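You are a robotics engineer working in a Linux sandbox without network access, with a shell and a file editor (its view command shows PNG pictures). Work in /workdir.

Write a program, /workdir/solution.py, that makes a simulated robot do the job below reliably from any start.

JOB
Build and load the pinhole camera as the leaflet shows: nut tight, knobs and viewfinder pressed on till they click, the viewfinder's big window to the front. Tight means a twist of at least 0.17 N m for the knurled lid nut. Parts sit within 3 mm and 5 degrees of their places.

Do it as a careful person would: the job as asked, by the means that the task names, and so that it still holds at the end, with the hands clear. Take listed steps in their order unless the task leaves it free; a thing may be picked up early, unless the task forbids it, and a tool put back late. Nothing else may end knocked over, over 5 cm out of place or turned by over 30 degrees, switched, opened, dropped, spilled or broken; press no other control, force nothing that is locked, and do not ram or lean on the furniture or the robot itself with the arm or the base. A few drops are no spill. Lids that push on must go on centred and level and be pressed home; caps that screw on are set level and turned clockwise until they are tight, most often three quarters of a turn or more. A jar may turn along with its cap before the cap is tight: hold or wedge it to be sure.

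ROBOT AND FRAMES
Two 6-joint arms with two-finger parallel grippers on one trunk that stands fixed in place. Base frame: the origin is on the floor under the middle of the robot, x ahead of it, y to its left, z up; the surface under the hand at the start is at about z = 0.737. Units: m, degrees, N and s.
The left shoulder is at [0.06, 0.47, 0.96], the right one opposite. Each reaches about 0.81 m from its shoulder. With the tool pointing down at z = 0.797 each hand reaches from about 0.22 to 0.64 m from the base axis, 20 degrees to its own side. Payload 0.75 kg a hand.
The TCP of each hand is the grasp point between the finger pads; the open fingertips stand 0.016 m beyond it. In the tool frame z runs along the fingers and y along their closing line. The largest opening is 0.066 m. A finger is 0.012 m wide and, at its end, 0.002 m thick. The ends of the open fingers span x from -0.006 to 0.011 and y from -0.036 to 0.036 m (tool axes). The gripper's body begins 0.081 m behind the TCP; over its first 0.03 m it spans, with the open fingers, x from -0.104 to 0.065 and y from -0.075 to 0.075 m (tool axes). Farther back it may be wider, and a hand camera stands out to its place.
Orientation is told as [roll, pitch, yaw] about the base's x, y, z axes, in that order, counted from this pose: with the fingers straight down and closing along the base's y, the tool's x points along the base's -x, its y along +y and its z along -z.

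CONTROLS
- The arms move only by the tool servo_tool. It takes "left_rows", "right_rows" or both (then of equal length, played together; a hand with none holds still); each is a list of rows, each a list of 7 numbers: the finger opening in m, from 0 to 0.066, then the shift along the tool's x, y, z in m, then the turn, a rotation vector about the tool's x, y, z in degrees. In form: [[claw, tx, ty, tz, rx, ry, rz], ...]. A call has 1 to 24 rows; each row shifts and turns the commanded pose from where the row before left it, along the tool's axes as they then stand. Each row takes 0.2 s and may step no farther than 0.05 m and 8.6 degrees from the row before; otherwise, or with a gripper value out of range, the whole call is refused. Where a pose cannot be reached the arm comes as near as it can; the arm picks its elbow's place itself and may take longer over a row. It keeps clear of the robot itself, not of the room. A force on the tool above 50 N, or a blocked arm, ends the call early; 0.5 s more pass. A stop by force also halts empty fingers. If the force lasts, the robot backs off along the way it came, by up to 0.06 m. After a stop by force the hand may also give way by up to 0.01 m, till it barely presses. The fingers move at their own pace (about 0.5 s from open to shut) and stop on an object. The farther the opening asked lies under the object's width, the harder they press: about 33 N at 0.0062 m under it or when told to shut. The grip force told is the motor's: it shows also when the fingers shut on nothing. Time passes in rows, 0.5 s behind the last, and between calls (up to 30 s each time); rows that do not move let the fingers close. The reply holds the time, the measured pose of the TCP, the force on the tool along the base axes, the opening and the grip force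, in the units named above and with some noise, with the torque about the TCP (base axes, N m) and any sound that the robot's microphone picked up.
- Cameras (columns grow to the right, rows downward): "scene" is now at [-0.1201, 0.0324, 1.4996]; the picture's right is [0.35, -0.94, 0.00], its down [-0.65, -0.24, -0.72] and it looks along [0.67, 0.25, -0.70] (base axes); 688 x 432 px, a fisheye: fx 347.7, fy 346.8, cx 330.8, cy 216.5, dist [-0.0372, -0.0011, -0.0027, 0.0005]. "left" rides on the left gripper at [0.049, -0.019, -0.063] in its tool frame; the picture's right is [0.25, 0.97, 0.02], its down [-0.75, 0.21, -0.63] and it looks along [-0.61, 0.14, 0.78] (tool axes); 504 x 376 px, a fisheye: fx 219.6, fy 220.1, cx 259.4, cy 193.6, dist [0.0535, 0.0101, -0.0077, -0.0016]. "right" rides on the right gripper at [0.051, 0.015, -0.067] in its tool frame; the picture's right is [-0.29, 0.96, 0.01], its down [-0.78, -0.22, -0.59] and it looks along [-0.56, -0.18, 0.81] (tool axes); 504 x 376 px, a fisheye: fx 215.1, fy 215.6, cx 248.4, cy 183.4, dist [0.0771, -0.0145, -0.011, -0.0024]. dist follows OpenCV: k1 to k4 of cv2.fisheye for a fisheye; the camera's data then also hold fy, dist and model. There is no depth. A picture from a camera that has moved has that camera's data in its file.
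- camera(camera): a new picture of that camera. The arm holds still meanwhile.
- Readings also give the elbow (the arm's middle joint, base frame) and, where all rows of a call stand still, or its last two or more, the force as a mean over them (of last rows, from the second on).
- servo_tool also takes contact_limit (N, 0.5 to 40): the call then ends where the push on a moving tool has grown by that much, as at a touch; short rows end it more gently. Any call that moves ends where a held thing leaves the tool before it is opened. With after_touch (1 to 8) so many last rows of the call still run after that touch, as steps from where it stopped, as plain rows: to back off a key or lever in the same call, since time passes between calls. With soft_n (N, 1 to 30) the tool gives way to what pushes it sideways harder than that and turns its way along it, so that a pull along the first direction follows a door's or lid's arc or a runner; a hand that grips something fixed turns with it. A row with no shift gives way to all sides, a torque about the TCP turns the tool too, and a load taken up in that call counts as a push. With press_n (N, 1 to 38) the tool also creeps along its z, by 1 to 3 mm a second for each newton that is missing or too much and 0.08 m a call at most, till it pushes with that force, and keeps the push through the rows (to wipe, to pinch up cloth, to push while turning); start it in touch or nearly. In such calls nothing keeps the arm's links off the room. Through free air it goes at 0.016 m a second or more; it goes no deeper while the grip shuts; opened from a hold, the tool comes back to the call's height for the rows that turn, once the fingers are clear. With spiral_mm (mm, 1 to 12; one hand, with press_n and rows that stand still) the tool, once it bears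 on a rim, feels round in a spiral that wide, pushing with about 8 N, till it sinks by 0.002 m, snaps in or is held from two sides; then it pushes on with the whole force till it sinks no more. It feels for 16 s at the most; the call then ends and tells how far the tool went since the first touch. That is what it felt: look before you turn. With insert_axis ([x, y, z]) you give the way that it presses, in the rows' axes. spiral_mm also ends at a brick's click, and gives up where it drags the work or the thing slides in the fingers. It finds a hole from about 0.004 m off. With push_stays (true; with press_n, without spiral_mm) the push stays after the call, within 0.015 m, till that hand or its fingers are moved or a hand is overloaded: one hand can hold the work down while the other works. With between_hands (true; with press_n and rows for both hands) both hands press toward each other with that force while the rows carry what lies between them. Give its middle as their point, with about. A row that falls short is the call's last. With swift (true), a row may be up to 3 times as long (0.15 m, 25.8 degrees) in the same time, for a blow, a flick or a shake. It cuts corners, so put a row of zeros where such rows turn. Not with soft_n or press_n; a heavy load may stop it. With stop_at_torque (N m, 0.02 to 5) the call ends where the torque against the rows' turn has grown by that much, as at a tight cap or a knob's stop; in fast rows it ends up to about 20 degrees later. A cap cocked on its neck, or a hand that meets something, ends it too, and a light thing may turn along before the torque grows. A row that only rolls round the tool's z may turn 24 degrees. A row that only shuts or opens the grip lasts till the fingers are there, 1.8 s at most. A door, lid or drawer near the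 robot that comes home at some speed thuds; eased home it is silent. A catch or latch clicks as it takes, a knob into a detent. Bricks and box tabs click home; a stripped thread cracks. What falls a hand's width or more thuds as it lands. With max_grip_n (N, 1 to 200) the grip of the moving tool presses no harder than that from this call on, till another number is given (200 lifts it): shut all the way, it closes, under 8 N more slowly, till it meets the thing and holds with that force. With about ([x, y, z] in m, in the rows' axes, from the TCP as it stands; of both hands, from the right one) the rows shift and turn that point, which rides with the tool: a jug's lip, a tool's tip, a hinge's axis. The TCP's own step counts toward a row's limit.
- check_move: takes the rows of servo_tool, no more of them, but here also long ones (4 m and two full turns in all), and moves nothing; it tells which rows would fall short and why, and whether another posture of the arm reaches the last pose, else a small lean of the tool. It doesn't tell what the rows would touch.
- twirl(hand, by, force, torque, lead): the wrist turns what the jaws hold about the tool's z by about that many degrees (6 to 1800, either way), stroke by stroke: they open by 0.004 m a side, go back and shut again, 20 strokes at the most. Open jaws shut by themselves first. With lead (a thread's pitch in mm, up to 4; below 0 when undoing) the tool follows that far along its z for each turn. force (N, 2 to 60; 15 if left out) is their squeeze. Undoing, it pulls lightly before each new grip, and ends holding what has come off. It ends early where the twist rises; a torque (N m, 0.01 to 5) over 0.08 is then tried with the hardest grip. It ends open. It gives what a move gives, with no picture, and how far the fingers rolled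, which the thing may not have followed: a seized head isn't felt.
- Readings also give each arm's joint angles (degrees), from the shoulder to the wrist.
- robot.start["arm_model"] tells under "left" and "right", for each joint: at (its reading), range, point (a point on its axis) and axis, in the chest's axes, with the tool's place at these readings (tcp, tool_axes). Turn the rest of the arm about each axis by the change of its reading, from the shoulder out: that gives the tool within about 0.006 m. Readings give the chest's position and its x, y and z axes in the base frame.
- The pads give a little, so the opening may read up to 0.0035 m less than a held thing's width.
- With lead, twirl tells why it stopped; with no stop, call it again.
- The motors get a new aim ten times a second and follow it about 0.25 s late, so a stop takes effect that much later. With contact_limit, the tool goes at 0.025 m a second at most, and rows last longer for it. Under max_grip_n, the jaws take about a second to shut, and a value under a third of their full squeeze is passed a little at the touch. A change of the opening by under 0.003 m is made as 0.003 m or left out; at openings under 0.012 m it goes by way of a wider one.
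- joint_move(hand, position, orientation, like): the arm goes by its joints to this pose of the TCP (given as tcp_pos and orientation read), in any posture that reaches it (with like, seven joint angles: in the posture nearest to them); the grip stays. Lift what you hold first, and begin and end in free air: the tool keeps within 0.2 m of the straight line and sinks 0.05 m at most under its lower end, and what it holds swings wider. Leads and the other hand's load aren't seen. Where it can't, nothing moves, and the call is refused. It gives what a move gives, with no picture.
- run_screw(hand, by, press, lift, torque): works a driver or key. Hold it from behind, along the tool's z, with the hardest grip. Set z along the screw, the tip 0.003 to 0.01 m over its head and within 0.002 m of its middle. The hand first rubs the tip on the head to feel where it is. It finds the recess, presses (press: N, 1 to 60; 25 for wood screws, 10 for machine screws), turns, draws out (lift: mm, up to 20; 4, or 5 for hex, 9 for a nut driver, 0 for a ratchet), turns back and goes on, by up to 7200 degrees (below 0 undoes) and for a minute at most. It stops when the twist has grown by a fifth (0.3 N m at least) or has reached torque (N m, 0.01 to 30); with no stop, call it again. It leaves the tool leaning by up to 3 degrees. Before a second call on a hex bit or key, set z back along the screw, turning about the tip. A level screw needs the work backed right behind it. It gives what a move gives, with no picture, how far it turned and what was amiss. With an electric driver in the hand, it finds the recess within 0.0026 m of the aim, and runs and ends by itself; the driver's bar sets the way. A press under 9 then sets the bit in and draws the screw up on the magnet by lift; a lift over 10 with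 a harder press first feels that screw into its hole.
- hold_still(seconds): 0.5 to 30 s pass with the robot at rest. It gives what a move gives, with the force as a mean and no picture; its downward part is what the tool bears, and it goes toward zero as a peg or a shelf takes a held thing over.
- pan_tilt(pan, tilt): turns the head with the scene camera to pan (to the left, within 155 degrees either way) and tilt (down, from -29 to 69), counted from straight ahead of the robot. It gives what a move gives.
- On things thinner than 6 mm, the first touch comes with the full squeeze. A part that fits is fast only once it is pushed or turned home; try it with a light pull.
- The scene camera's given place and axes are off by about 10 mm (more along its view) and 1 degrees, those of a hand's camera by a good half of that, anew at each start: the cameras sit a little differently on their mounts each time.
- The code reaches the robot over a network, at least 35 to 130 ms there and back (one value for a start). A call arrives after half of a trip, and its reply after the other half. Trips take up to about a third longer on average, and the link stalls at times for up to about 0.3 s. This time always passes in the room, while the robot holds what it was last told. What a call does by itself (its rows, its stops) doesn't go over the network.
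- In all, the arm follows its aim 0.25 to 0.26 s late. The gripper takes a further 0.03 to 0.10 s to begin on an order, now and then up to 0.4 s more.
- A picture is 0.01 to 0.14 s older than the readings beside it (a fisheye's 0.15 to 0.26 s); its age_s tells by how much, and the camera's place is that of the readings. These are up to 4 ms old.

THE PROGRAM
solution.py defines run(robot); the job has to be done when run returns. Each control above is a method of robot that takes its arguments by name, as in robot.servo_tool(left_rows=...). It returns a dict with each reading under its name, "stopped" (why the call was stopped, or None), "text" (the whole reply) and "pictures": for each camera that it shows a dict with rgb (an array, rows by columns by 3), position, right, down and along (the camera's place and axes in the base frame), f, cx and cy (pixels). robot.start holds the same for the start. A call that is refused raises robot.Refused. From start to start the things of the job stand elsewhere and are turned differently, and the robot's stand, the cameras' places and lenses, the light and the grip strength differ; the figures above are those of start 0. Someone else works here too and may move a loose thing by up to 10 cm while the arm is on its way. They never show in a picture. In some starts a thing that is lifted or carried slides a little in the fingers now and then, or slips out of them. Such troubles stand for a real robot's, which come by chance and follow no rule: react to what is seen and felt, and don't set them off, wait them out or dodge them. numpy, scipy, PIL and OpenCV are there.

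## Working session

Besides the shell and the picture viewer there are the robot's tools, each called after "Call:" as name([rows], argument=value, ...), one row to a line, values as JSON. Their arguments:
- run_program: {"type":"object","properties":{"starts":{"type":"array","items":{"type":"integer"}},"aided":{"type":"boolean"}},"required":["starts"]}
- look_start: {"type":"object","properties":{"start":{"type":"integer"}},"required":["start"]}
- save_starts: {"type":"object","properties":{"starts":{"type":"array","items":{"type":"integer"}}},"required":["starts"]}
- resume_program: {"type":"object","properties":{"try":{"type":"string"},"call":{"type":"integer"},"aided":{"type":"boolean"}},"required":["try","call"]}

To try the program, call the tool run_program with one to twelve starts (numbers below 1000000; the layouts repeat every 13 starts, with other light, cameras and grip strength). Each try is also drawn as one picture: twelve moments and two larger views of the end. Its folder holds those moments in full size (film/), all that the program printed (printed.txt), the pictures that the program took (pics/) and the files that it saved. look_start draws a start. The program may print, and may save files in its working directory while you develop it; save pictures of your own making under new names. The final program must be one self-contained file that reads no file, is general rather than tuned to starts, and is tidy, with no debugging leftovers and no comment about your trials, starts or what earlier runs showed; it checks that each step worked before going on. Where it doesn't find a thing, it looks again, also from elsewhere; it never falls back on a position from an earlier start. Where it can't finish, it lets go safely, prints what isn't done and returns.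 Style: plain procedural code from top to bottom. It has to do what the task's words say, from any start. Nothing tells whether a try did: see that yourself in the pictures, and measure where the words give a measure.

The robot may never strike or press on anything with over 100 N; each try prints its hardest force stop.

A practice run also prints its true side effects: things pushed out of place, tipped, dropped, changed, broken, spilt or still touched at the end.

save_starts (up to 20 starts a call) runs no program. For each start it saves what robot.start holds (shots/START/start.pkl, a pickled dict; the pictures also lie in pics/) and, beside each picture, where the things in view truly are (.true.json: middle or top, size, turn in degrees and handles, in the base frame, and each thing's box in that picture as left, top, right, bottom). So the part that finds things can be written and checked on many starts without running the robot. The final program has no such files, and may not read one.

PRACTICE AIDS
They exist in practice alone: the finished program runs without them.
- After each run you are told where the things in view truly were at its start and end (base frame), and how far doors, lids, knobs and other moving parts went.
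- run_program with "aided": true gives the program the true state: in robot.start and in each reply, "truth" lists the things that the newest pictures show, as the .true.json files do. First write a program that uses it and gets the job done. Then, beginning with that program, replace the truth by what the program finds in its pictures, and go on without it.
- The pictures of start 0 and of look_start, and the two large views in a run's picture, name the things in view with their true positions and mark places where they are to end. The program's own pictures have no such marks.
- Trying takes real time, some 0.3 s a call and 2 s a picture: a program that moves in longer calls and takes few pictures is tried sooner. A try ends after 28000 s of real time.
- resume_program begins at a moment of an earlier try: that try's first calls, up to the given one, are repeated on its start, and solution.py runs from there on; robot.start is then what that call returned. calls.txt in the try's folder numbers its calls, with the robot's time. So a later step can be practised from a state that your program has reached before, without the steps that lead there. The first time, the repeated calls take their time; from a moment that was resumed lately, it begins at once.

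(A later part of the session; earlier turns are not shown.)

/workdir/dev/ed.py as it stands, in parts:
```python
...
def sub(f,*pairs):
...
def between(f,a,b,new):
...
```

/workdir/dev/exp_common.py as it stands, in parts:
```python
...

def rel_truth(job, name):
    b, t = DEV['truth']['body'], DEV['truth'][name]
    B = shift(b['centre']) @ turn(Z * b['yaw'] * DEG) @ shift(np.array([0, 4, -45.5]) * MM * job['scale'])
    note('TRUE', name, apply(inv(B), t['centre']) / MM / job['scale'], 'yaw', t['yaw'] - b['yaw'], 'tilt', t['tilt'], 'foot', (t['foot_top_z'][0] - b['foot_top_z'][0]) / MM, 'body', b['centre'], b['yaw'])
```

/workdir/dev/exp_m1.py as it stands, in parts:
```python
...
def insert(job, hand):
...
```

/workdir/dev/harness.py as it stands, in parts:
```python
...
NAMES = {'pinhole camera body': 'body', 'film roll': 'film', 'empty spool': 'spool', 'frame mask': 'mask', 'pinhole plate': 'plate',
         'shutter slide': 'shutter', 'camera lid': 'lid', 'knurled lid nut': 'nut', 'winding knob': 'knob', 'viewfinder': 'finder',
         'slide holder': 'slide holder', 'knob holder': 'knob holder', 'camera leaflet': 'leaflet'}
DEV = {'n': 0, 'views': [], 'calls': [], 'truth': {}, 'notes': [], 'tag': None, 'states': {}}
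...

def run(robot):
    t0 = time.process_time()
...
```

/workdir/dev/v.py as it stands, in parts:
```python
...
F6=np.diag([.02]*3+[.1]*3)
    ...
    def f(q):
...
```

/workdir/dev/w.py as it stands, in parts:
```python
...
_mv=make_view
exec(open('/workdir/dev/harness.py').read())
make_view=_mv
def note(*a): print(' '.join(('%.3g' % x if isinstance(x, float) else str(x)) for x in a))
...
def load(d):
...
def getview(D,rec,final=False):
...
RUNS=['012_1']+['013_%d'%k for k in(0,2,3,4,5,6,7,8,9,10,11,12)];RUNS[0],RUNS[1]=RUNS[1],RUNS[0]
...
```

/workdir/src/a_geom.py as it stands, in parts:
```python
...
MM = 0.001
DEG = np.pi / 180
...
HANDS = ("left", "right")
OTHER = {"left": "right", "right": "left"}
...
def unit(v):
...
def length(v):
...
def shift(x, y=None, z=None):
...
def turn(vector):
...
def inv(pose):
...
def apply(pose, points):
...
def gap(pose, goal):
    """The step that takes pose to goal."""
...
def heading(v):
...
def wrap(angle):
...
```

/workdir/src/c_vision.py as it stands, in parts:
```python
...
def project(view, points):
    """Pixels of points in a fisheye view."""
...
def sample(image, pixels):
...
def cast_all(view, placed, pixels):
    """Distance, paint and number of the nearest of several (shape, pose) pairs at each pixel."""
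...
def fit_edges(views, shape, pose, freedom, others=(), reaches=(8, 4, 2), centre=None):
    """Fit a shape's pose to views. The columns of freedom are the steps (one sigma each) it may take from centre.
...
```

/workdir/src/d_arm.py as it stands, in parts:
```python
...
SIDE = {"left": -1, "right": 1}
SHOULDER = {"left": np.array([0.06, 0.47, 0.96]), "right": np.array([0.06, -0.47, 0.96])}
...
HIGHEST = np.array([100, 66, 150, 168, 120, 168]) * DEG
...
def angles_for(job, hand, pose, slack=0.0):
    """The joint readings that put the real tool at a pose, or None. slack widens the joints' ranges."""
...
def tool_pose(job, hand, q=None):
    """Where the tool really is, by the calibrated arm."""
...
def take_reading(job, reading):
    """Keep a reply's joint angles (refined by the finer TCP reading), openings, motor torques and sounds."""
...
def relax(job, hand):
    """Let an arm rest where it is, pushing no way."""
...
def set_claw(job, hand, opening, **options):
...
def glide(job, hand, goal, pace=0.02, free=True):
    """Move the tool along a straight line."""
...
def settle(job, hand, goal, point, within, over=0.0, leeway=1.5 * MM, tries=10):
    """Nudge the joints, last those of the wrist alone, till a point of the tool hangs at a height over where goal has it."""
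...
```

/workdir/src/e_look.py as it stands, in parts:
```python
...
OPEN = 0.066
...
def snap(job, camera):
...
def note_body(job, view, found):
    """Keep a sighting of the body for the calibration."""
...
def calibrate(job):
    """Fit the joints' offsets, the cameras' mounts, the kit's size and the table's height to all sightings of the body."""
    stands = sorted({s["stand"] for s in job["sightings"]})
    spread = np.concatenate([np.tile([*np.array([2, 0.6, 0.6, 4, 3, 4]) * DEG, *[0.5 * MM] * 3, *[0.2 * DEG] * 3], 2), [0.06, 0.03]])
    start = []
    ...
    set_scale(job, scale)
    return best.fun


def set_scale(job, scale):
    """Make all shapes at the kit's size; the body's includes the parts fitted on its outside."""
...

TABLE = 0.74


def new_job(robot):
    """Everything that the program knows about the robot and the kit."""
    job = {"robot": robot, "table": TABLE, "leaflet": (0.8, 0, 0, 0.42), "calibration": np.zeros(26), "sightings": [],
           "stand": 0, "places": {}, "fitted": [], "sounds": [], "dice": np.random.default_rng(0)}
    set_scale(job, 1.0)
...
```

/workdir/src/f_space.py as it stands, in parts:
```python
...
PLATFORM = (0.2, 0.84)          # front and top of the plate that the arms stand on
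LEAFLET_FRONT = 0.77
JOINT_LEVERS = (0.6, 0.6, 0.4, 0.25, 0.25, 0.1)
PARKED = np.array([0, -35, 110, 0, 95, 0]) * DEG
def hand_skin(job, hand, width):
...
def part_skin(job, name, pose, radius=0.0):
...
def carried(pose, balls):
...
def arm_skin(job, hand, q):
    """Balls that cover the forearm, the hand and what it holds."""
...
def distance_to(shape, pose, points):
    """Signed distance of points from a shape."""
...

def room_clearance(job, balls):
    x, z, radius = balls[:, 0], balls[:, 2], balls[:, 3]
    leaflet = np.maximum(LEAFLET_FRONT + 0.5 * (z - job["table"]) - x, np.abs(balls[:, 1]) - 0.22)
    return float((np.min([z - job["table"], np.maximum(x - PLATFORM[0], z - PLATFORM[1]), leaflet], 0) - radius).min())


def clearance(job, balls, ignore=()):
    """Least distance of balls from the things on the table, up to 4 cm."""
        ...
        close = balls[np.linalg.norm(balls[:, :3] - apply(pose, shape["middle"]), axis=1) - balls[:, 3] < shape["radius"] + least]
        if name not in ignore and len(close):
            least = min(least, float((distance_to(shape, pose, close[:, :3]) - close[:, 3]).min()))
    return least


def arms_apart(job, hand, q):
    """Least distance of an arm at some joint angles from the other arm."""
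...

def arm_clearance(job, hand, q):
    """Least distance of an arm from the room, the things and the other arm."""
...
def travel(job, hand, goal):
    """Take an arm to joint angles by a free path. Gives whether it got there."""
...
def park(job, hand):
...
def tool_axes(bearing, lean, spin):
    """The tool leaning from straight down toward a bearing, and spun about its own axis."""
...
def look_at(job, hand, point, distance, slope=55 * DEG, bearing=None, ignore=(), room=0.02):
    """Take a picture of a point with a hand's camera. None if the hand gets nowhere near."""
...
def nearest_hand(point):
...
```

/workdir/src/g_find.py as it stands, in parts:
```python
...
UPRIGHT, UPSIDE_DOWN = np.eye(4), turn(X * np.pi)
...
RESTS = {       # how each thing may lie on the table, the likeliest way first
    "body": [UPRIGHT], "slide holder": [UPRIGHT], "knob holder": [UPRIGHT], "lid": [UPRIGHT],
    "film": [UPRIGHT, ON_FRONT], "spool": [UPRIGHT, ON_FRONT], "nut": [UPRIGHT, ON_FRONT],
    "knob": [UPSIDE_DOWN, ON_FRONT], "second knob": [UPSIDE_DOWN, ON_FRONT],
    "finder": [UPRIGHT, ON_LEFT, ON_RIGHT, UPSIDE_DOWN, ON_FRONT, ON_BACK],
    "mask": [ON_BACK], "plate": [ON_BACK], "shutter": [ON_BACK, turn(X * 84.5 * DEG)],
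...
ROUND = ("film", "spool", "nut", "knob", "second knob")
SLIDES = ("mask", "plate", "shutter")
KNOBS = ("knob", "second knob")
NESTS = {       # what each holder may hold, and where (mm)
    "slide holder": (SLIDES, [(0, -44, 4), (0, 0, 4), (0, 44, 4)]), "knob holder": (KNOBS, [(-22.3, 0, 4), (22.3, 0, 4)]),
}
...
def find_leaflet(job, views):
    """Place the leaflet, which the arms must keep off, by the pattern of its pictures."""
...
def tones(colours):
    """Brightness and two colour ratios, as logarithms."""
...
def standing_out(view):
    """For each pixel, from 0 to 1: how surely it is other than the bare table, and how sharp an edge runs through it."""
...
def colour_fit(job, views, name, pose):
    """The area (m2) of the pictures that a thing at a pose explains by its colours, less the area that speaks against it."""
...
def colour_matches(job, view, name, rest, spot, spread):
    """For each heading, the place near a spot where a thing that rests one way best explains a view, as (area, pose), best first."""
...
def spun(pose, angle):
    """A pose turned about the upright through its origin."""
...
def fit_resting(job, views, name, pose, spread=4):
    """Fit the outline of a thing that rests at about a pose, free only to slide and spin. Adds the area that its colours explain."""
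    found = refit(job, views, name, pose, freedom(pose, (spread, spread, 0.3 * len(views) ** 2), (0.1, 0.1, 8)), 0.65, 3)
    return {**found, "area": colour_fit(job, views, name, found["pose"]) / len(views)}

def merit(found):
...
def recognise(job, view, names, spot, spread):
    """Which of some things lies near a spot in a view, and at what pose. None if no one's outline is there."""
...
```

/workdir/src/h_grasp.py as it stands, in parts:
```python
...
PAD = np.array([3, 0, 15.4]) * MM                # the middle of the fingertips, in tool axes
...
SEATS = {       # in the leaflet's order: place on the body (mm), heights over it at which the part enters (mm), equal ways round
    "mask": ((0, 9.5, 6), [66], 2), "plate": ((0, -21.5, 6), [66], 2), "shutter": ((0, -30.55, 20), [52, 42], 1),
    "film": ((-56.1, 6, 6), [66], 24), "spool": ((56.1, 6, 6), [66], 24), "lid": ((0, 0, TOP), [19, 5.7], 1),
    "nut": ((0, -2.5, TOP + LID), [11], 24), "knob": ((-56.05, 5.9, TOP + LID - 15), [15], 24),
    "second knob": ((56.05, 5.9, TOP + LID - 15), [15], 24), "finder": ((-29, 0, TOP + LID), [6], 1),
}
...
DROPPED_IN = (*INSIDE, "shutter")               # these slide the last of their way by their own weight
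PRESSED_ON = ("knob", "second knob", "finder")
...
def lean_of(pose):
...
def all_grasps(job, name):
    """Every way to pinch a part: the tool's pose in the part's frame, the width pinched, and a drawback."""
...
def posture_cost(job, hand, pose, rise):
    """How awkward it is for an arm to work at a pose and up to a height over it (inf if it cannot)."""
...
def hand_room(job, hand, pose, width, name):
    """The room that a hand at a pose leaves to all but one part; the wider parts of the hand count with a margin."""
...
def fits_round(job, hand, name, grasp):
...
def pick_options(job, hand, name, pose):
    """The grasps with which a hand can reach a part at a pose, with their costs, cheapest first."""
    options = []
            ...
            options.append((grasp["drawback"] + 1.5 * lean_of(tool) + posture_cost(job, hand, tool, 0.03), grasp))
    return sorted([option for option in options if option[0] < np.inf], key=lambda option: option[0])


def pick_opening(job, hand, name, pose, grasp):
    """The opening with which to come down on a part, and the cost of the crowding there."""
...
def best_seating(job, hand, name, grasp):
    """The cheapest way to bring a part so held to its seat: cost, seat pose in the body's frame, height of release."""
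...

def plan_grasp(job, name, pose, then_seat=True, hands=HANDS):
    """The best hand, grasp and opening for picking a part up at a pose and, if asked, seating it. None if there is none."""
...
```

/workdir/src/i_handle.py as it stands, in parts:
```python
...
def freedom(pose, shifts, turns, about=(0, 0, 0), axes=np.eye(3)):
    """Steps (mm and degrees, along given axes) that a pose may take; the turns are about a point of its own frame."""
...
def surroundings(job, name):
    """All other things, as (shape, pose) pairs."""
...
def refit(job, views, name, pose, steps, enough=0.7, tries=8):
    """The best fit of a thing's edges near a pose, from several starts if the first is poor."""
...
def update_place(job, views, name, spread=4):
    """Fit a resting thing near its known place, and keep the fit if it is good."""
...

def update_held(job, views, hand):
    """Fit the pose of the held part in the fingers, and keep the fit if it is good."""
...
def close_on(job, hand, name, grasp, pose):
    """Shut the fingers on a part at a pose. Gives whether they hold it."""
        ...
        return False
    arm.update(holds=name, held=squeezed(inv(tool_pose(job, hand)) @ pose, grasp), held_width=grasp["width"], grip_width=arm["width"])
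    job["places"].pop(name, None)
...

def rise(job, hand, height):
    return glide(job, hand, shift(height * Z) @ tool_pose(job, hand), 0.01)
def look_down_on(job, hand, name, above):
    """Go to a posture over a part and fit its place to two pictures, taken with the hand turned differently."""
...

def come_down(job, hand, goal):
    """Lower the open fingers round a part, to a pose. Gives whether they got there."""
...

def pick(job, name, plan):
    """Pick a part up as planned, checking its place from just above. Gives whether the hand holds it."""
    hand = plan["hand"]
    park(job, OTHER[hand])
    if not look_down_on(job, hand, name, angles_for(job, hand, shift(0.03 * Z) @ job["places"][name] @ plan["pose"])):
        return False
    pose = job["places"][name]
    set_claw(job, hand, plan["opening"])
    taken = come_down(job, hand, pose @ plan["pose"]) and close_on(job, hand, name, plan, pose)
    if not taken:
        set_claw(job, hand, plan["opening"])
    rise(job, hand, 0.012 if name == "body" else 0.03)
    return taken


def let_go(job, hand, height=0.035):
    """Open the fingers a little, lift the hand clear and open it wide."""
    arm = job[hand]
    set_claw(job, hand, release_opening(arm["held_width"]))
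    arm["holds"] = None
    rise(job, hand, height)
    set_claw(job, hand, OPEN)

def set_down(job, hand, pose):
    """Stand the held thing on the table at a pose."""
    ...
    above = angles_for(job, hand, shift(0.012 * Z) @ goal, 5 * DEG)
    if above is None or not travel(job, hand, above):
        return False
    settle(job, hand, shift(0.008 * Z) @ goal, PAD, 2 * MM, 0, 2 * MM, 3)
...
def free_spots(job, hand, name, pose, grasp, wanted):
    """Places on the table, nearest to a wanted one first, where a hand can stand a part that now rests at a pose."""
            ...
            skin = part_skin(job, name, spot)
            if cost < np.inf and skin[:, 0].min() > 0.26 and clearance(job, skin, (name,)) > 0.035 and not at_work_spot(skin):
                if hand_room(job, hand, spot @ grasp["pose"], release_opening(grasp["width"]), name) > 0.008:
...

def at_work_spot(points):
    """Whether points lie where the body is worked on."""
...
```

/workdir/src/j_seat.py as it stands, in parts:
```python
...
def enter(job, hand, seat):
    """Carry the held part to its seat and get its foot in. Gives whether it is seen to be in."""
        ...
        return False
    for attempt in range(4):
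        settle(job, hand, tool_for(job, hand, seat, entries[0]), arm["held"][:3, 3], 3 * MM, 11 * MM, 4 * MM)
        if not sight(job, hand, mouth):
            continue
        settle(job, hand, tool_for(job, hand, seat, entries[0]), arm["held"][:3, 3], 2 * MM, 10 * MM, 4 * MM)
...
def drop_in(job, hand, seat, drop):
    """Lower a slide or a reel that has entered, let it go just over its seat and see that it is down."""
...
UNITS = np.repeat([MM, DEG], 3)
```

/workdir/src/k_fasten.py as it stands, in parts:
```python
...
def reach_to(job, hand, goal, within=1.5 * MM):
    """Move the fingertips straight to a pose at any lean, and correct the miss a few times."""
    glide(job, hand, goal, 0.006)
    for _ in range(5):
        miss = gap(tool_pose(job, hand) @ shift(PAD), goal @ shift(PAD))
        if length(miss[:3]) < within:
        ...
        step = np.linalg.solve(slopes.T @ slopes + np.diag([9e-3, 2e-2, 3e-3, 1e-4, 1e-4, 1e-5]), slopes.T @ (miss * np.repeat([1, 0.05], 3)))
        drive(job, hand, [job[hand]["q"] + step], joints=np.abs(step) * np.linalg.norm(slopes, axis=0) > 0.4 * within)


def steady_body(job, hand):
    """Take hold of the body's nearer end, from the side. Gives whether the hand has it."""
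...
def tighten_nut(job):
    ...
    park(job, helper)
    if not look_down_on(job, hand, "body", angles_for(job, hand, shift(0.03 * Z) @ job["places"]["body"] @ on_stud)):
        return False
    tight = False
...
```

View /tmp/a.png

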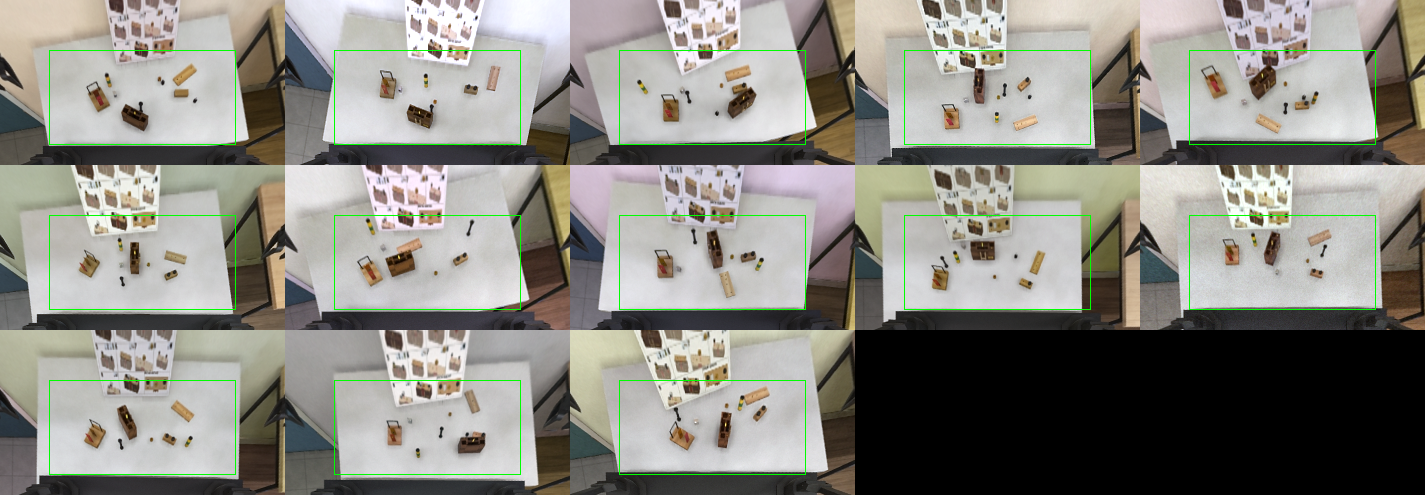

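```bash
cd /workdir && cat > src/gg_survey.py <<'E'
# ---------------------------------------------------------------- searching the table

FIRST_LOOKS = ((0, 60, 0.26), (60, 60, 0.22), (30, 40, 0.23), (-60, 45, 0.22), (120, 65, 0.2), (-120, 65, 0.2))   # side, slope, distance
CLOSE_LOOKS = ((0, 70, 0.19), (100, 70, 0.16), (-100, 70, 0.16), (-10, 30, 0.2), (70, 30, 0.17))
SWEEP = ((0.48, 0.34), (0.7, 0.38), (0.66, 0.12), (0.46, 0.08))


def missing(job):
    held = [job[hand]["holds"] for hand in HANDS]
    return [name for name in RESTS if name not in (*job["places"], *job["fitted"], *held)]


def unexplained(job, views, height=8 * MM):
    """Spots where all views show something that is not known yet, as (point, size) pairs, the likeliest first."""
    grid = np.mgrid[0.24:0.86:0.003, -0.58:0.58:0.003]
    points = np.dstack([*grid, np.full(grid[0].shape, job["table"] + height)])
    looks, finds = 0, 0
    for view in views:
        pixels = project(view, points)
        known = np.isfinite(cast_all(view, surroundings(job, None), pixels.reshape(-1, 2))[0]).reshape(grid[0].shape)
        in_sight = ndimage.binary_erosion((sample(view["free"], pixels) > 0.99) & ~known, iterations=3, border_value=1)
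        in_sight &= unit(view["pose"][:3, 3] - points)[..., 2] > 0.55
        thing, sharp = (sample(layer, pixels) > 0.5 for layer in standing_out(view))
        coloured = np.abs(tones(sample(view["image"], pixels))[..., 1:]).sum(2) > 0.2
        outlined = ndimage.binary_closing(sharp & in_sight, iterations=4)
        looks, finds = looks + in_sight, finds + (ndimage.binary_dilation(outlined | thing & coloured) & in_sight)
    blobs, count = ndimage.label(ndimage.binary_opening(finds > 0.72 * looks))
    spots = []
    for blob in (blobs == number for number in range(1, count + 1)):
        if blob.sum() >= 14:
            weight = blob.sum() * min(1, looks[blob].mean() / 3) * (1 if blob[1:-1, 1:-1].sum() == blob.sum() else 0.005)
            spots.append((weight, points[blob][cv2.GaussianBlur(blob * 1.0, (0, 0), 8)[blob].argmax()], 0.003 * np.sqrt(blob.sum())))
    return [spot[1:] for spot in sorted(spots, key=lambda spot: -spot[0])]


def spot_body(job, pan):
    """Place the leaflet and the body roughly, from the head's camera. Gives whether something like the body shows."""
    take_reading(job, job["robot"].pan_tilt(pan=pan, tilt=45))
    job.update(places={}, sightings=[], overview=snap(job, "scene"))
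    find_leaflet(job, [job["overview"]])
    spots = unexplained(job, [job["overview"]], 0.035)[:6]
    matches = [colour_matches(job, job["overview"], "body", UPRIGHT, spot, 0.08)[0] for spot, _ in spots]
    area, pose = max(matches, key=lambda match: match[0], default=(0, None))
    note("spot body", np.array([m[0] for m in matches]) * 1e6, pose[:3, 3] / MM)
    if area > 0.002:
        job["places"]["body"] = pose
    return area > 0.002


def seek_body(job, view):
    """The best fit of the body to a view whose camera may still be some way off its believed place."""
    body, shape = job["places"]["body"], job["shapes"]["body"]
    starts = [body] + [pose for _, pose in colour_matches(job, view, "body", UPRIGHT, body[:3, 3], 0.11)[:3]]
    best = {"share": 0.0}
    for attempt in range(24):
        start = shift(job["dice"].normal(size=3) * 8 * MM * (attempt >= 4)) @ starts[attempt % 4]
        for pose in (start, spun(start, np.pi)):
            found = fit_edges([view], shape, pose, np.diag([0.02] * 3 + [0.1] * 3), reaches=(24, 16, 10, 5, 3, 2)[2 * (attempt == 0):])
            best = max(best, found, key=lambda fit: fit["share"] * (fit.get("count", 0) > 120))
        if best["share"] > 0.72:
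            break
    return best


def study_body(job, looks):
    """Look at the body from several sides with each hand, and calibrate by that. Gives whether all sightings agree."""
    job["stand"] += 1
    views, misfit = [], np.inf
    for hand in sorted(HANDS, key=lambda hand: hand != nearest_hand(job["places"]["body"][:3, 3])):
        park(job, OTHER[hand])
        for side, slope, distance in looks:
            point = apply(job["places"]["body"], 0.055 * Z)
            view = look_at(job, hand, point, distance, slope * DEG, heading(point - SHOULDER[hand]) + side * DEG, ("body",), 0.03)
            found = seek_body(job, view) if view else {"share": 0}
            if found["share"] > 0.55:
                note_body(job, view, found)
                misfit = calibrate(job)
                views = [{**v, "pose": tool_pose(job, v["camera"], v["q"]) @ job[v["camera"]]["mount"]} for v in views + [view]]
                if missing(job):
                    find_leaflet(job, [job["overview"], *views])
            note("  body", hand, found["share"], misfit, job["scale"], job["table"] / MM, job["places"]["body"][:2, 3] / MM, heading(job["places"]["body"][:, 0]) / DEG)
    if misfit < 2.5 and all(sum(view["camera"] == hand for view in views) >= 3 for hand in HANDS):
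        return True
    job["sightings"] = [sighting for sighting in job["sightings"] if sighting["stand"] != job["stand"]]
    return False


def look_near(job, point, distance, slope, axis=None, ignore=()):
    """Look at a point with the nearer hand, or else the other; if an axis (a heading) is given, along it from either end."""
    for hand in sorted(HANDS, key=lambda hand: hand != nearest_hand(point)):
        outward = heading(point - SHOULDER[hand])
        park(job, OTHER[hand])
        view = look_at(job, hand, point, distance, slope, None if axis is None else outward + wrap(2 * (axis - outward)) / 2, ignore, 0.012)
        if view:
            return view
    return None


def see_into(job, holder, view):
    """Find which of the missing parts stand in a holder."""
    names, nests = NESTS[holder]
    pose = job["places"][holder]
    if holder == "slide holder":
        view = look_near(job, apply(pose, 0.03 * Z), 0.2, 58 * DEG, heading(pose[:, 1]) + 30 * DEG, (holder, *names)) or view
    nests = [pose @ shift(np.array(nest) * job["scale"] * MM) for nest in nests]
    for _ in names:
        empty = [nest for nest in nests if all(length(other[:3, 3] - nest[:3, 3]) > 0.012 for other in map(job["places"].get, names) if other is not None)]
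        fits = [(fit_resting(job, [view], name, nest, 1.5), name) for name in names if name in missing(job) for nest in empty]
        fits = [(found, name) for found, name in fits if merit(found) > 130 * MM ** 2]
        note("  nests", [(name, round(found["share"], 2), round(found["area"] * 1e6)) for found, name in fits])
        if fits:
            found, name = max(fits, key=lambda fit: merit(fit[0]))
            job["places"][name] = found["pose"]


def check_way_round(job, name):
    """Look at the front or back of a part whose outline is the same both ways, and turn its known pose round if need be."""
    evidence = 0.0
    for side, slope in ((15, 40), (-25, 50), (35, 30)):
        pose = job["places"][name]
        point = apply(pose, job["shapes"][name]["high"] * 0.7 * Z)
        view = look_near(job, point, 0.15, slope * DEG, heading(pose[:, 1]) + side * DEG, (name,))
        if view and not update_place(job, [view], name):
            return forget(job, name)
        if view:
            evidence += colour_fit(job, [view], name, job["places"][name]) - colour_fit(job, [view], name, job["places"][name] @ turn(Z * np.pi))
        note("  way round", name, evidence * 1e6)
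        if abs(evidence) > 25 * MM ** 2:
            break
    job["places"][name] = job["places"][name] @ turn(Z * np.pi * (evidence < 0))


def holder_of(job, name):
    """The holder that a part stands in, or None."""
    for holder, (names, _) in NESTS.items():
        if name in names and name in job["places"] and holder in job["places"]:
            if distance_to(job["shapes"][holder], job["places"][holder], job["places"][name][None, :3, 3])[0] < 0:
                return holder
    return None


def forget(job, name):
    """Take a thing that is no longer where it was as missing, along with the holder it stood in and all else in that."""
    holder = holder_of(job, name)
    note("  forget", name, holder)
    for other in [name, holder] + [other for other in job["places"] if holder and holder_of(job, other) == holder]:
        job["places"].pop(other, None)


def survey(job):
    """Sweep the table with both hands' cameras, then take a close look at whatever is not known yet."""
    sought, views, tried = missing(job), [], []
    for hand in HANDS:
        rise(job, hand, max(0.0, job["table"] + 0.12 - tool_pose(job, hand)[2, 3]))
    job["unknown_height"] = UNKNOWN_HEIGHT
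    for hand in sorted(HANDS, key=lambda hand: -np.abs(job[hand]["q"] - PARKED).max()):
        park(job, OTHER[hand])
        for x, y in SWEEP + job["dice"].uniform(-0.02, 0.02, (len(SWEEP), 2)):
            views.append(look_at(job, hand, np.array([x, -SIDE[hand] * y, job["table"]]), 0.33, 62 * DEG, SIDE[hand] * 10 * DEG, ("body",), 0.03))
    views = [view for view in views if view]
    find_leaflet(job, [job["overview"], *views])
    while missing(job) and len(tried) < 2 * len(sought) + 6:
        spots = [(sum(length(spot - other) < 0.02 for other in tried), spot, size) for spot, size in unexplained(job, views)[:len(sought) + 3]]
        visits, spot, size = min(spots, key=lambda option: option[0], default=(3, None, 0))
        if visits > 2:
            break
        view = look_near(job, spot, 0.17 + 0.5 * size, 60 * DEG, job["dice"].uniform(0, np.pi) if visits else None)
        found = view and recognise(job, view, missing(job), spot, 0.02 + 0.3 * size)
        note(" spot", spot[:2] / MM, size / MM, found and (found["name"], round(found["share"], 2), round(found["area"] * 1e6), round(found["pose"][2, 2], 1)))
        if found:
            job["places"][found["name"]] = found["pose"]
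        if found and found["name"] in NESTS:
            see_into(job, found["name"], view)
        views += [view] if view else []
        tried += [] if found else [spot]
    job["unknown_height"] = 0.0
    for name in ("shutter", "finder"):
        if name in sought and name in job["places"]:
            check_way_round(job, name)
    note("survey", missing(job), against_truth(job))
E
cat > src/ii_over.py <<'E'
# ---------------------------------------------------------------- passing a part from hand to hand, to turn it over

def seating_grasps(job, hand, name):
    """The grasps from straight above with which a hand can seat a part."""
    upright = [grasp for grasp in all_grasps(job, name) if lean_of(grasp["pose"]) < DEG and fits_round(job, hand, name, grasp)]
    return [grasp for grasp in upright if seating_cost(job, hand, name, grasp) < np.inf]


def plan_meeting(job, hand, name, grasp):
    """How the other hand can best take over a part so held: cost, the part's pose at the meeting, the taker's grasp."""
    taker = OTHER[hand]
    giver = carried(grasp["pose"], hand_skin(job, hand, grasp["width"] + 2 * MM))
    takes = [(min(0.012, balls_apart(giver, carried(take["pose"], hand_skin(job, taker, take["width"] + 2 * MM)))), take)
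             for take in all_grasps(job, name) if lean_of(take["pose"]) < DEG]
    takes = [(room, take) for room, take in takes if room > 2.5 * MM and fits_round(job, taker, name, take)]
    takes = [(room, take) for room, take in takes if seating_cost(job, taker, name, take) < np.inf]
    best = (np.inf, None, None)
    for x, height, side, lean, spin in MEETINGS if takes else ():
        tool = shift(x, 0, job["table"] + height) @ tool_axes(SIDE[taker] * side * DEG, lean * DEG, spin * DEG)
        own = posture_cost(job, taker, tool, 0) + posture_cost(job, taker, tool @ shift(-0.05 * Z), 0)
        for room, take in takes if own < best[0] else ():
            pose = tool @ inv(take["pose"])
            cost = own + 2 * posture_cost(job, hand, pose @ grasp["pose"], 0) + 100 * (0.012 - room)
            if cost < best[0] and hand_room(job, hand, pose @ grasp["pose"], OPEN, name) > 0.02:
                best = (cost, pose, take)
    return best


def hand_over(job, hand):
    """Pass the held part to the other hand, in a grip that suits its seat. Gives whether that hand has it."""
    arm, taker, name = job[hand], OTHER[hand], job[hand]["holds"]
    _, pose, take = plan_meeting(job, hand, name, grasp_of(job, hand))
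    if pose is None or not park(job, taker) or not travel(job, hand, angles_for(job, hand, pose @ inv(arm["held"]))):
        return False
    relax(job, hand)
    facing = angles_for(job, taker, tool_pose(job, hand) @ arm["held"] @ take["pose"] @ shift(-0.04 * Z), 5 * DEG)
    views = look_twice(job, taker, facing)
    pose = tool_pose(job, hand) @ arm["held"]
    found = views and refit(job, views, name, pose, freedom(pose, (4, 4, 4), (2, 2, 2), job["shapes"][name]["middle"]), 0.7, 20)
    note("  meeting", found and found["share"], found and gap(pose, found["pose"]) / UNITS, arm["q"] / DEG, job[taker]["q"] / DEG)
    if not found or found["share"] < SEEN or not still_holds(job, hand):
        return False
    goal = found["pose"] @ take["pose"] @ shift(-MM * Z)
    set_claw(job, taker, take["width"] + 0.022)
    taken = reach_to(job, taker, goal @ shift(-0.018 * Z)) and reach_to(job, taker, goal) and close_on(job, taker, name, take, found["pose"])
    leaving = hand if taken else taker
    job[leaving]["holds"] = None
    set_claw(job, leaving, OPEN)
    glide(job, leaving, tool_pose(job, leaving) @ shift(-0.05 * Z), 0.008)
    return taken


MEETINGS = [(x, height, side, lean, spin) for x in (0.36, 0.44) for height in (0.2, 0.27) for side in (60, 90, 120)
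            for lean in (30, 50, 70, 90) for spin in range(0, 360, 45)]
E
cat > src/m_main.py <<'E'
# ---------------------------------------------------------------- the job

def choose_work_spot(job):
    """Where to build the camera: between the arms, and off the holders, which have to stay where they are."""
    holders = np.vstack([np.zeros((1, 4))] + [part_skin(job, name, job["places"][name]) for name in NESTS if name in job["places"]])
    for x, y in sorted(np.mgrid[0:0.13:0.02, -0.1:0.11:0.02].reshape(2, -1).T, key=length):
        job["work_spot"] = shift(0.33 + x, y, job["table"]) @ turn(Z * -75 * DEG)
        if not at_work_spot(job, holders):
            break


def bring_body(job):
    """Clear the work spot and stand the body on it. Gives whether it is there."""
    choose_work_spot(job)
    for _ in range(14):
        if "body" not in job["places"] or len(set(missing(job)) & set(SEATS)):
            survey(job)
        if "body" not in job["places"]:
            continue
        in_the_way = [name for name, pose in job["places"].items() if name in SEATS and at_work_spot(job, part_skin(job, name, pose))]
        off = gap(job["places"]["body"], job["work_spot"])
        note("bring body", in_the_way, off / UNITS)
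        if length(off[:2]) < 0.02 and abs(off[5]) < 8 * DEG:
            return True
        if not any(name in job["places"] and move_part(job, name) for name in in_the_way) and "body" in job["places"]:
            goals = [shift(ahead * X) @ spun(job["work_spot"], yaw * DEG) for ahead in (0, 0.06, 0.12) for yaw in (0, 45, -45, 180, 135, -135, 90, -90)]
            move_to(job, "body", [goal for goal in goals if clearance(job, part_skin(job, "body", goal), ("body",)) > 0.015])
        for hand in HANDS:
            free_hand(job, hand)
    return False


def get_ready(job):
    """Calibrate on the body, find all parts and bring the body between the arms."""
    for hand in HANDS:
        park(job, hand)
    if not any(spot_body(job, pan) and study_body(job, FIRST_LOOKS) for pan in (0, 12, -12)):
        return False
    survey(job)
    return bring_body(job) and any(study_body(job, CLOSE_LOOKS) for _ in range(3))


def fetch(job, name):
    """Take the next step toward holding a part in a grip that suits its seat."""
    pose = job["places"][name]
    plan = plan_grasp(job, name, lambda hand, grasp: seating_cost(job, hand, name, grasp))
    upright = abs(pose[2, 2]) > 0.9 if name == "nut" else pose[2, 2] > 0.9
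    if plan is None and upright and name not in SLIDES + KNOBS:
        return move_part(job, name)
    plan = plan or plan_grasp(job, name, lambda hand, grasp: 0 if plan_meeting(job, hand, name, grasp)[0] < np.inf else np.inf)
    note("fetch", name, plan and (plan["hand"], round(plan["cost"], 2), round(lean_of(pose @ plan["pose"]) / DEG)))
    return pick(job, name, plan) if plan else forget(job, name)


def seat_part(job, hand):
    """Bring the held part home, or to the other hand if this grip doesn't suit. Gives whether it is home."""
    name = job[hand]["holds"]
    _, seat, drop = best_seating(job, hand, name, grasp_of(job, hand))
    note("seat", name, hand, seat is not None, drop)
    if seat is None:
        if not hand_over(job, hand):
            free_hand(job, hand)
        return False
    if not enter(job, hand, seat):
        return False
    if name in DROPPED_IN:
        return drop_in(job, hand, seat, drop)
    return press_on(job, hand, seat) if name in PRESSED_ON else lay_on(job, hand, seat, (5 if name == "nut" else 1.5) * MM)


def fit_part(job, name):
    """Find a part, take it and fit it, going back a step where one fails. Gives whether it is fitted."""
    for _ in range(16):
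        for hand in HANDS:
            if job[hand]["holds"] and not still_holds(job, hand):
                free_hand(job, hand)
        holding = [hand for hand in HANDS if job[hand]["holds"] == name]
        if not holding and name not in job["places"]:
            survey(job)
        elif not holding:
            fetch(job, name)
        elif seat_part(job, holding[0]):
            job["fitted"].append(name)
            set_scale(job, job["scale"])
            update_place(job, [snap(job, holding[0])], "body")
            note("FITTED", name, rel_truth(job, name))
            return True
    return False


def run(robot):
    job = new_job(robot)
    to_do = [f"fit the {name}" for name in SEATS]
    to_do.insert(to_do.index("fit the nut") + 1, "tighten the nut")
    try:
        for name in SEATS if get_ready(job) else ():
            if not fit_part(job, name):
                break
            to_do.remove(f"fit the {name}")
            if name == "nut":
                if not any(tighten_nut(job) for _ in range(3)):
                    break
                to_do.remove("tighten the nut")
    except robot.Refused as refusal:
        print("The robot refused a move:", refusal)
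    for hand in HANDS:
        free_hand(job, hand)
    for hand in HANDS * 2:
        park(job, hand)
    print("Not done: " + ", ".join(to_do) + "." if to_do else "The camera is built and loaded.")
E
cat > /tmp/e.py <<'E'
exec(open('/workdir/dev/ed.py').read())
between('src/ii_over.py','def seating_grasps','def plan_meeting','')
sub('src/e_look.py','''    return best.fun
''','''    return float(np.sqrt(np.mean(best.fun ** 2)))
''','''to all sightings of the body."""''','''to all sightings of the body.

    Gives the misfit that is left, in units of the expected noise."""''','"stand": 0, ','"unknown_height": UNKNOWN_HEIGHT, "stand": 0, ','''TABLE = 0.74
''','''TABLE = 0.74
UNKNOWN_HEIGHT = 0.075          # the arms keep this far over the table while they search it
''')
between('src/f_space.py','def room_clearance','def clearance','''def room_clearance(job, balls):
    x, z, radius = balls[:, 0], balls[:, 2], balls[:, 3]
    return float((np.minimum(z - job["table"] - job["unknown_height"], np.maximum(x - PLATFORM[0], z - PLATFORM[1])) - radius).min())


''')
sub('src/f_space.py','LEAFLET_FRONT = 0.77\n','','''        if name not in ignore and len(close):
            least = min(least, float((distance_to(shape, pose, close[:, :3]) - close[:, 3]).min()))
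''','''        doubt = (0.01 if len(job["sightings"]) > 3 else 0.05) * (name == "leaflet")
        if name not in ignore and len(close):
            least = min(least, float((distance_to(shape, pose, close[:, :3]) - close[:, 3]).min()) - doubt)
''')
between('src/f_space.py','def arms_apart','def arm_clearance','''def balls_apart(balls, others):
    return float((cdist(balls[:, :3], others[:, :3]) - balls[:, 3:] - others[:, 3]).min())


def arms_apart(job, hand, q):
    """Least distance of an arm at some joint angles from the other arm."""
    other = arm_skin(job, OTHER[hand], job[OTHER[hand]]["q"])
    return balls_apart(arm_skin(job, hand, q), other[other[:, 3] > MM])


''')
between('src/h_grasp.py','def plan_grasp',None,'''def seating_cost(job, hand, name, grasp):
    return best_seating(job, hand, name, grasp)[0] if grasp["drawback"] < 2 else np.inf


def plan_grasp(job, name, then):
    """The best hand, grasp and opening for picking a part up, or None. then(hand, grasp) is the cost of what is to follow."""
    least, plan, pose = np.inf, None, job["places"][name]
    options = [(cost, hand, grasp) for hand in HANDS for cost, grasp in pick_options(job, hand, name, pose)]
    for cost, hand, grasp in sorted(options, key=lambda option: option[0]):
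        if cost > least - 0.1:
            break
        crowding, opening = pick_opening(job, hand, name, pose, grasp)
        cost += crowding + (then(hand, grasp) if cost + crowding < least else 0)
        if cost < least:
            least, plan = cost, {**grasp, "hand": hand, "opening": opening, "cost": cost}
    return plan


def grasp_of(job, hand):
    return {"pose": inv(job[hand]["held"]), "width": job[hand]["held_width"]}
''')
sub('src/h_grasp.py',', with their costs, cheapest first.',', with their costs.','''    return sorted([option for option in options if option[0] < np.inf], key=lambda option: option[0])
''','''    return [option for option in options if option[0] < np.inf]
''')
between('src/i_handle.py','def rise(','def come_down','''def still_holds(job, hand):
    arm = job[hand]
    return bool(arm["holds"]) and arm["width"] > max(0.2 * MM, min(0.5 * arm["grip_width"], arm["grip_width"] - 3 * MM))


def rise(job, hand, height):
    return height <= 0 or glide(job, hand, shift(height * Z) @ tool_pose(job, hand), 0.01)


def look_twice(job, hand, posture):
    """Go to a posture, taking a picture with the hand turned aside and one there. No pictures if the arm doesn't get there."""
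    views = []
    for spin in () if posture is None else sorted(np.array([80, -80, 50, -50]) * DEG, key=lambda spin: (-abs(spin), abs(posture[5] + spin))):
        turned = posture + np.eye(6)[5] * spin
        if abs(turned[5]) < HIGHEST[5] and arm_clearance(job, hand, turned) > 8 * MM and travel(job, hand, turned):
            views.append(snap(job, hand))
            break
    return views + [snap(job, hand)] if travel(job, hand, posture) else []


''')
between('src/i_handle.py','def pick(','def let_go','''def pick(job, name, plan):
    """Pick a part up as planned, checking its place from just above. Gives whether the hand holds it."""
    hand, holder = plan["hand"], holder_of(job, name)
    park(job, OTHER[hand])
    views = look_twice(job, hand, angles_for(job, hand, shift(0.03 * Z) @ job["places"][name] @ plan["pose"]))
    if views and holder:
        update_holder(job, views, holder)
    if not views or not update_place(job, views, name):
        forget(job, name)
        return False
    pose = job["places"][name]
    set_claw(job, hand, plan["opening"])
    taken = come_down(job, hand, pose @ plan["pose"]) and close_on(job, hand, name, plan, pose)
    if not taken:
        set_claw(job, hand, plan["opening"])
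    rise(job, hand, 0.012 if name == "body" and taken else 0.03)
    if not taken:
        set_claw(job, hand, OPEN)
    return taken and still_holds(job, hand)


''')
sub('src/i_handle.py','''def update_held(''','''def update_holder(job, views, holder):
    """Fit a holder near its known place, and move what stands in it along with it."""
    before, inside = job["places"][holder], [name for name in job["places"] if holder_of(job, name) == holder]
    update_place(job, views, holder, 6)
    for name in inside:
        job["places"][name] = job["places"][holder] @ inv(before) @ job["places"][name]


def update_held(''','''    if above is None or not travel(job, hand, above):
''','''    if not travel(job, hand, above) or not still_holds(job, hand):
''','not at_work_spot(skin)','not at_work_spot(job, skin)')
between('src/i_handle.py','def at_work_spot',None,'''def at_work_spot(job, points):
    """Whether points lie where the body is worked on."""
    return bool(np.all(np.abs(apply(inv(job["work_spot"]), points[:, :3])[:, :2]) < (0.115, 0.06), 1).any())


def put_aside(job, hand):
    """Stand the held thing on a free place within easy reach, on the face it was resting on. Gives whether that worked."""
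    arm = job[hand]
    spots = free_spots(job, hand, arm["holds"], arm["taken_from"], grasp_of(job, hand), (0.38, -0.2 * SIDE[hand]))
    return any(still_holds(job, hand) and set_down(job, hand, spot) for _, spot in zip(range(5), spots))


def free_hand(job, hand):
    """Empty a hand: put aside what it holds, or open it if that has slipped out."""
    if job[hand]["holds"] and not put_aside(job, hand) and not still_holds(job, hand):
        note("LOST", job[hand]["holds"])
        job[hand]["holds"] = None
        rise(job, hand, 0.02)
        set_claw(job, hand, OPEN)


def move_part(job, name):
    """Stand a part within easy reach, off the work spot. Gives whether that worked."""
    plan = plan_grasp(job, name, lambda hand, grasp: 0)
    note("move", name, plan and (plan["hand"], round(plan["cost"], 2), round(lean_of(job["places"][name] @ plan["pose"]) / DEG)))
    return plan is not None and pick(job, name, plan) and put_aside(job, plan["hand"])


def move_to(job, name, goals):
    """Stand a thing at the first of some poses that a hand can take it to. Gives whether that worked."""
    for goal in goals:
        plan = plan_grasp(job, name, lambda hand, grasp: posture_cost(job, hand, goal @ grasp["pose"], 0.03))
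        note("move to", goal[:2, 3] / MM, heading(goal[:, 0]) / DEG, plan and (plan["hand"], round(plan["cost"], 2), round(lean_of(job["places"][name] @ plan["pose"]) / DEG)))
        if plan:
            hand = plan["hand"]
            if not pick(job, name, plan):
                return False
            update_held(job, [snap(job, hand)], hand)
            if set_down(job, hand, goal) and not update_place(job, [snap(job, hand)], name, 8):
                forget(job, name)
            return name in job["places"]
    return False


SEEN = 0.45
''')
sub('src/i_handle.py','held_width=grasp["width"], grip_width=arm["width"])','taken_from=pose,\n               held_width=grasp["width"], grip_width=arm["width"])')
sub('src/ii_over.py','''    leaving = hand if taken else taker
''','''    job[taker]["taken_from"] = arm["taken_from"]
    leaving = hand if taken else taker
''')
sub('src/k_fasten.py','''    if not look_down_on(job, hand, "body", angles_for(job, hand, shift(0.03 * Z) @ job["places"]["body"] @ on_stud)):
''','''    views = look_twice(job, hand, angles_for(job, hand, shift(0.03 * Z) @ job["places"]["body"] @ on_stud))
    if not views or not update_place(job, views, "body"):
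''','''and correct the miss a few times."""''','''correcting the miss a few times. Gives whether they got near."""''','''> 0.4 * within)
''','''> 0.4 * within)
    note("  reach", miss / UNITS)
    return length(apply(goal, PAD) - apply(tool_pose(job, hand), PAD)) < 2.5 * within
''','for _ in range(5):\n        miss','for _ in range(8):\n        miss')
sub('src/j_seat.py','''    for attempt in range(4):
        settle(''','''    for attempt in range(4):
        if not still_holds(job, hand):
            break
        settle(''')
sub('src/g_find.py','''    found = refit(job, views, name, pose, freedom(pose, (spread, spread, 0.3 * len(views) ** 2), (0.1, 0.1, 8)), 0.65, 3)
''','''    tilt = 1.5 if name in SLIDES else 0.1
    found = refit(job, views, name, pose, freedom(pose, (spread, spread, 0.3), (tilt, tilt, 2 * spread)), 0.65, 3)
''',', free only to slide and spin.','.')
sub('dev/harness.py','''def run(robot):''','''def rel_truth(job, name):
    if not DEV['last_truth']: return ''
    b = DEV['truth']['body']
    B = shift(b['centre']) @ turn(Z * b['yaw'] * DEG) @ shift(np.array([0, 4, -45.5]) * MM * job['scale'])
    want = np.array(SEATS[name][0]) * MM * job['scale'] + job['shapes'][name]['middle']
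    ts = [t for t in DEV['last_truth'] if NAMES.get(t['name']) == name.replace('second ', '')]
    if not ts: return 'unseen'
    t = min(ts, key=lambda t: length(apply(inv(B), t['centre']) - want))
    return 'TRUE off %s yaw %d tilt %d' % ((apply(inv(B), t['centre']) - want) / MM, (t['yaw'] - b['yaw'] + 180) % 360 - 180, t['tilt'])

def against_truth(job):
    out = []
    for n, P in job['places'].items():
        ts = [t for k, t in DEV['truth'].items() if k.replace('second ', '') == n.replace('second ', '') and n != 'leaflet']
        if not ts: continue
        c = apply(P, job['shapes'][n]['middle']); t = min(ts, key=lambda t: length(c - t['centre']))
        yaw = 0 if n in ROUND else wrap(heading(P[:, 0]) - t['yaw'] * DEG) / DEG
        if n in ('mask', 'plate') or n in NESTS: yaw = (yaw + 90) % 180 - 90
        if length(c - t['centre']) > .012 or abs(yaw) > 6: out.append('WRONG %s %d mm %d deg' % (n, length(c - t['centre']) / MM, yaw))
    return out

def run(robot):''')
E
python3 /tmp/e.py && python3 build.py dev && cat > /tmp/t.py <<'E'
exec(open('/workdir/dev/w.py').read())
G=pickle.load(open('/workdir/dev/G.pkl','rb'))
for run in RUNS:
    D=load(run);job,v=getview(D,[r for r in D['views'] if r['camera']=='scene'][0]);job['places']={};P=G[run][0];t0=time.time()
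    find_leaflet(job,[v]);spots=unexplained(job,[v],.035)[:6]
    ms=sorted([colour_matches(job,v,'body',UPRIGHT,s,.08)[0] for s,_ in spots],key=lambda m:-m[0]);e=gap(P['body'],ms[0][1])/UNITS
    job['places']['body']=ms[0][1]
    j2,v2=getview(D,[r for r in D['views'] if r['tag']=='body'][0]);f=seek_body(job,v2)
    w=fit_edges([v2],job['shapes']['body'],f['pose']@turn(Z*np.pi),F6,reaches=(10,5,3,2))
    ev={}
    for rec in D['views']:
        n=rec['tag']
        if n in('shutter','finder'):
            j,u=getview(D,rec,True);j['places']=dict(P);p=refit(j,[u],n,P[n],freedom(P[n],(4,4,1.5),(1,1,4)))['pose']
            ev.setdefault(n,[]).append(round((colour_fit(j,[u],n,p)-colour_fit(j,[u],n,p@turn(Z*np.pi)))*1e6))
    print(run,[round(m[0]*1e4) for m in ms[:3]],e[[0,1,5]].round(),'first %.2f vs %.2f'%(f['share'],w['share']),(gap(P['body'],f['pose'])/UNITS)[5].round(),ev)
E
python3 /tmp/t.py
```

```text
2194 lines
013_0 [101, 71, 21] [ 5. -8. -2.] first 0.91 vs 0.50 -3.0 {'shutter': [3, -3, 53], 'finder': [11, -12, 23]}
012_1 [84, 20, -8] [ 13. -22.   3.] first 0.88 vs 0.58 6.0 {'shutter': [4, 35, 28], 'finder': [30, 0, 0]}
013_2 [95, 24, 14] [ 42.  17. 176.] first 0.91 vs 0.50 2.0 {'shutter': [20, 21, 52], 'finder': [0, 27, 0]}
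013_3 [57, 17, -16] [-5. 13.  3.] first 0.82 vs 0.54 -3.0 {'shutter': [14, -8, 26], 'finder': [10, 11, -9]}
013_4 [83, 32, 29] [46.  7. -1.] first 0.90 vs 0.46 4.0 {'shutter': [77, 38, 10], 'finder': [2, 24, 0]}
013_5 [62, 24, 8] [-26.  17.   1.] first 0.93 vs 0.51 -1.0 {'shutter': [64, 19, 43], 'finder': [47, -1, 34]}
013_6 [66, 23, 3] [24. -6. -2.] first 0.85 vs 0.47 -2.0 {'shutter': [14, 13, 19], 'finder': [119, -3, 16]}Traceback (most recent call last):
  File "/tmp/t.py", line 9, in <module>
    w=fit_edges([v2],job['shapes']['body'],f['pose']@turn(Z*np.pi),F6,reaches=(10,5,3,2))
                                           ~^^^^^^^^
KeyError: 'pose'
```

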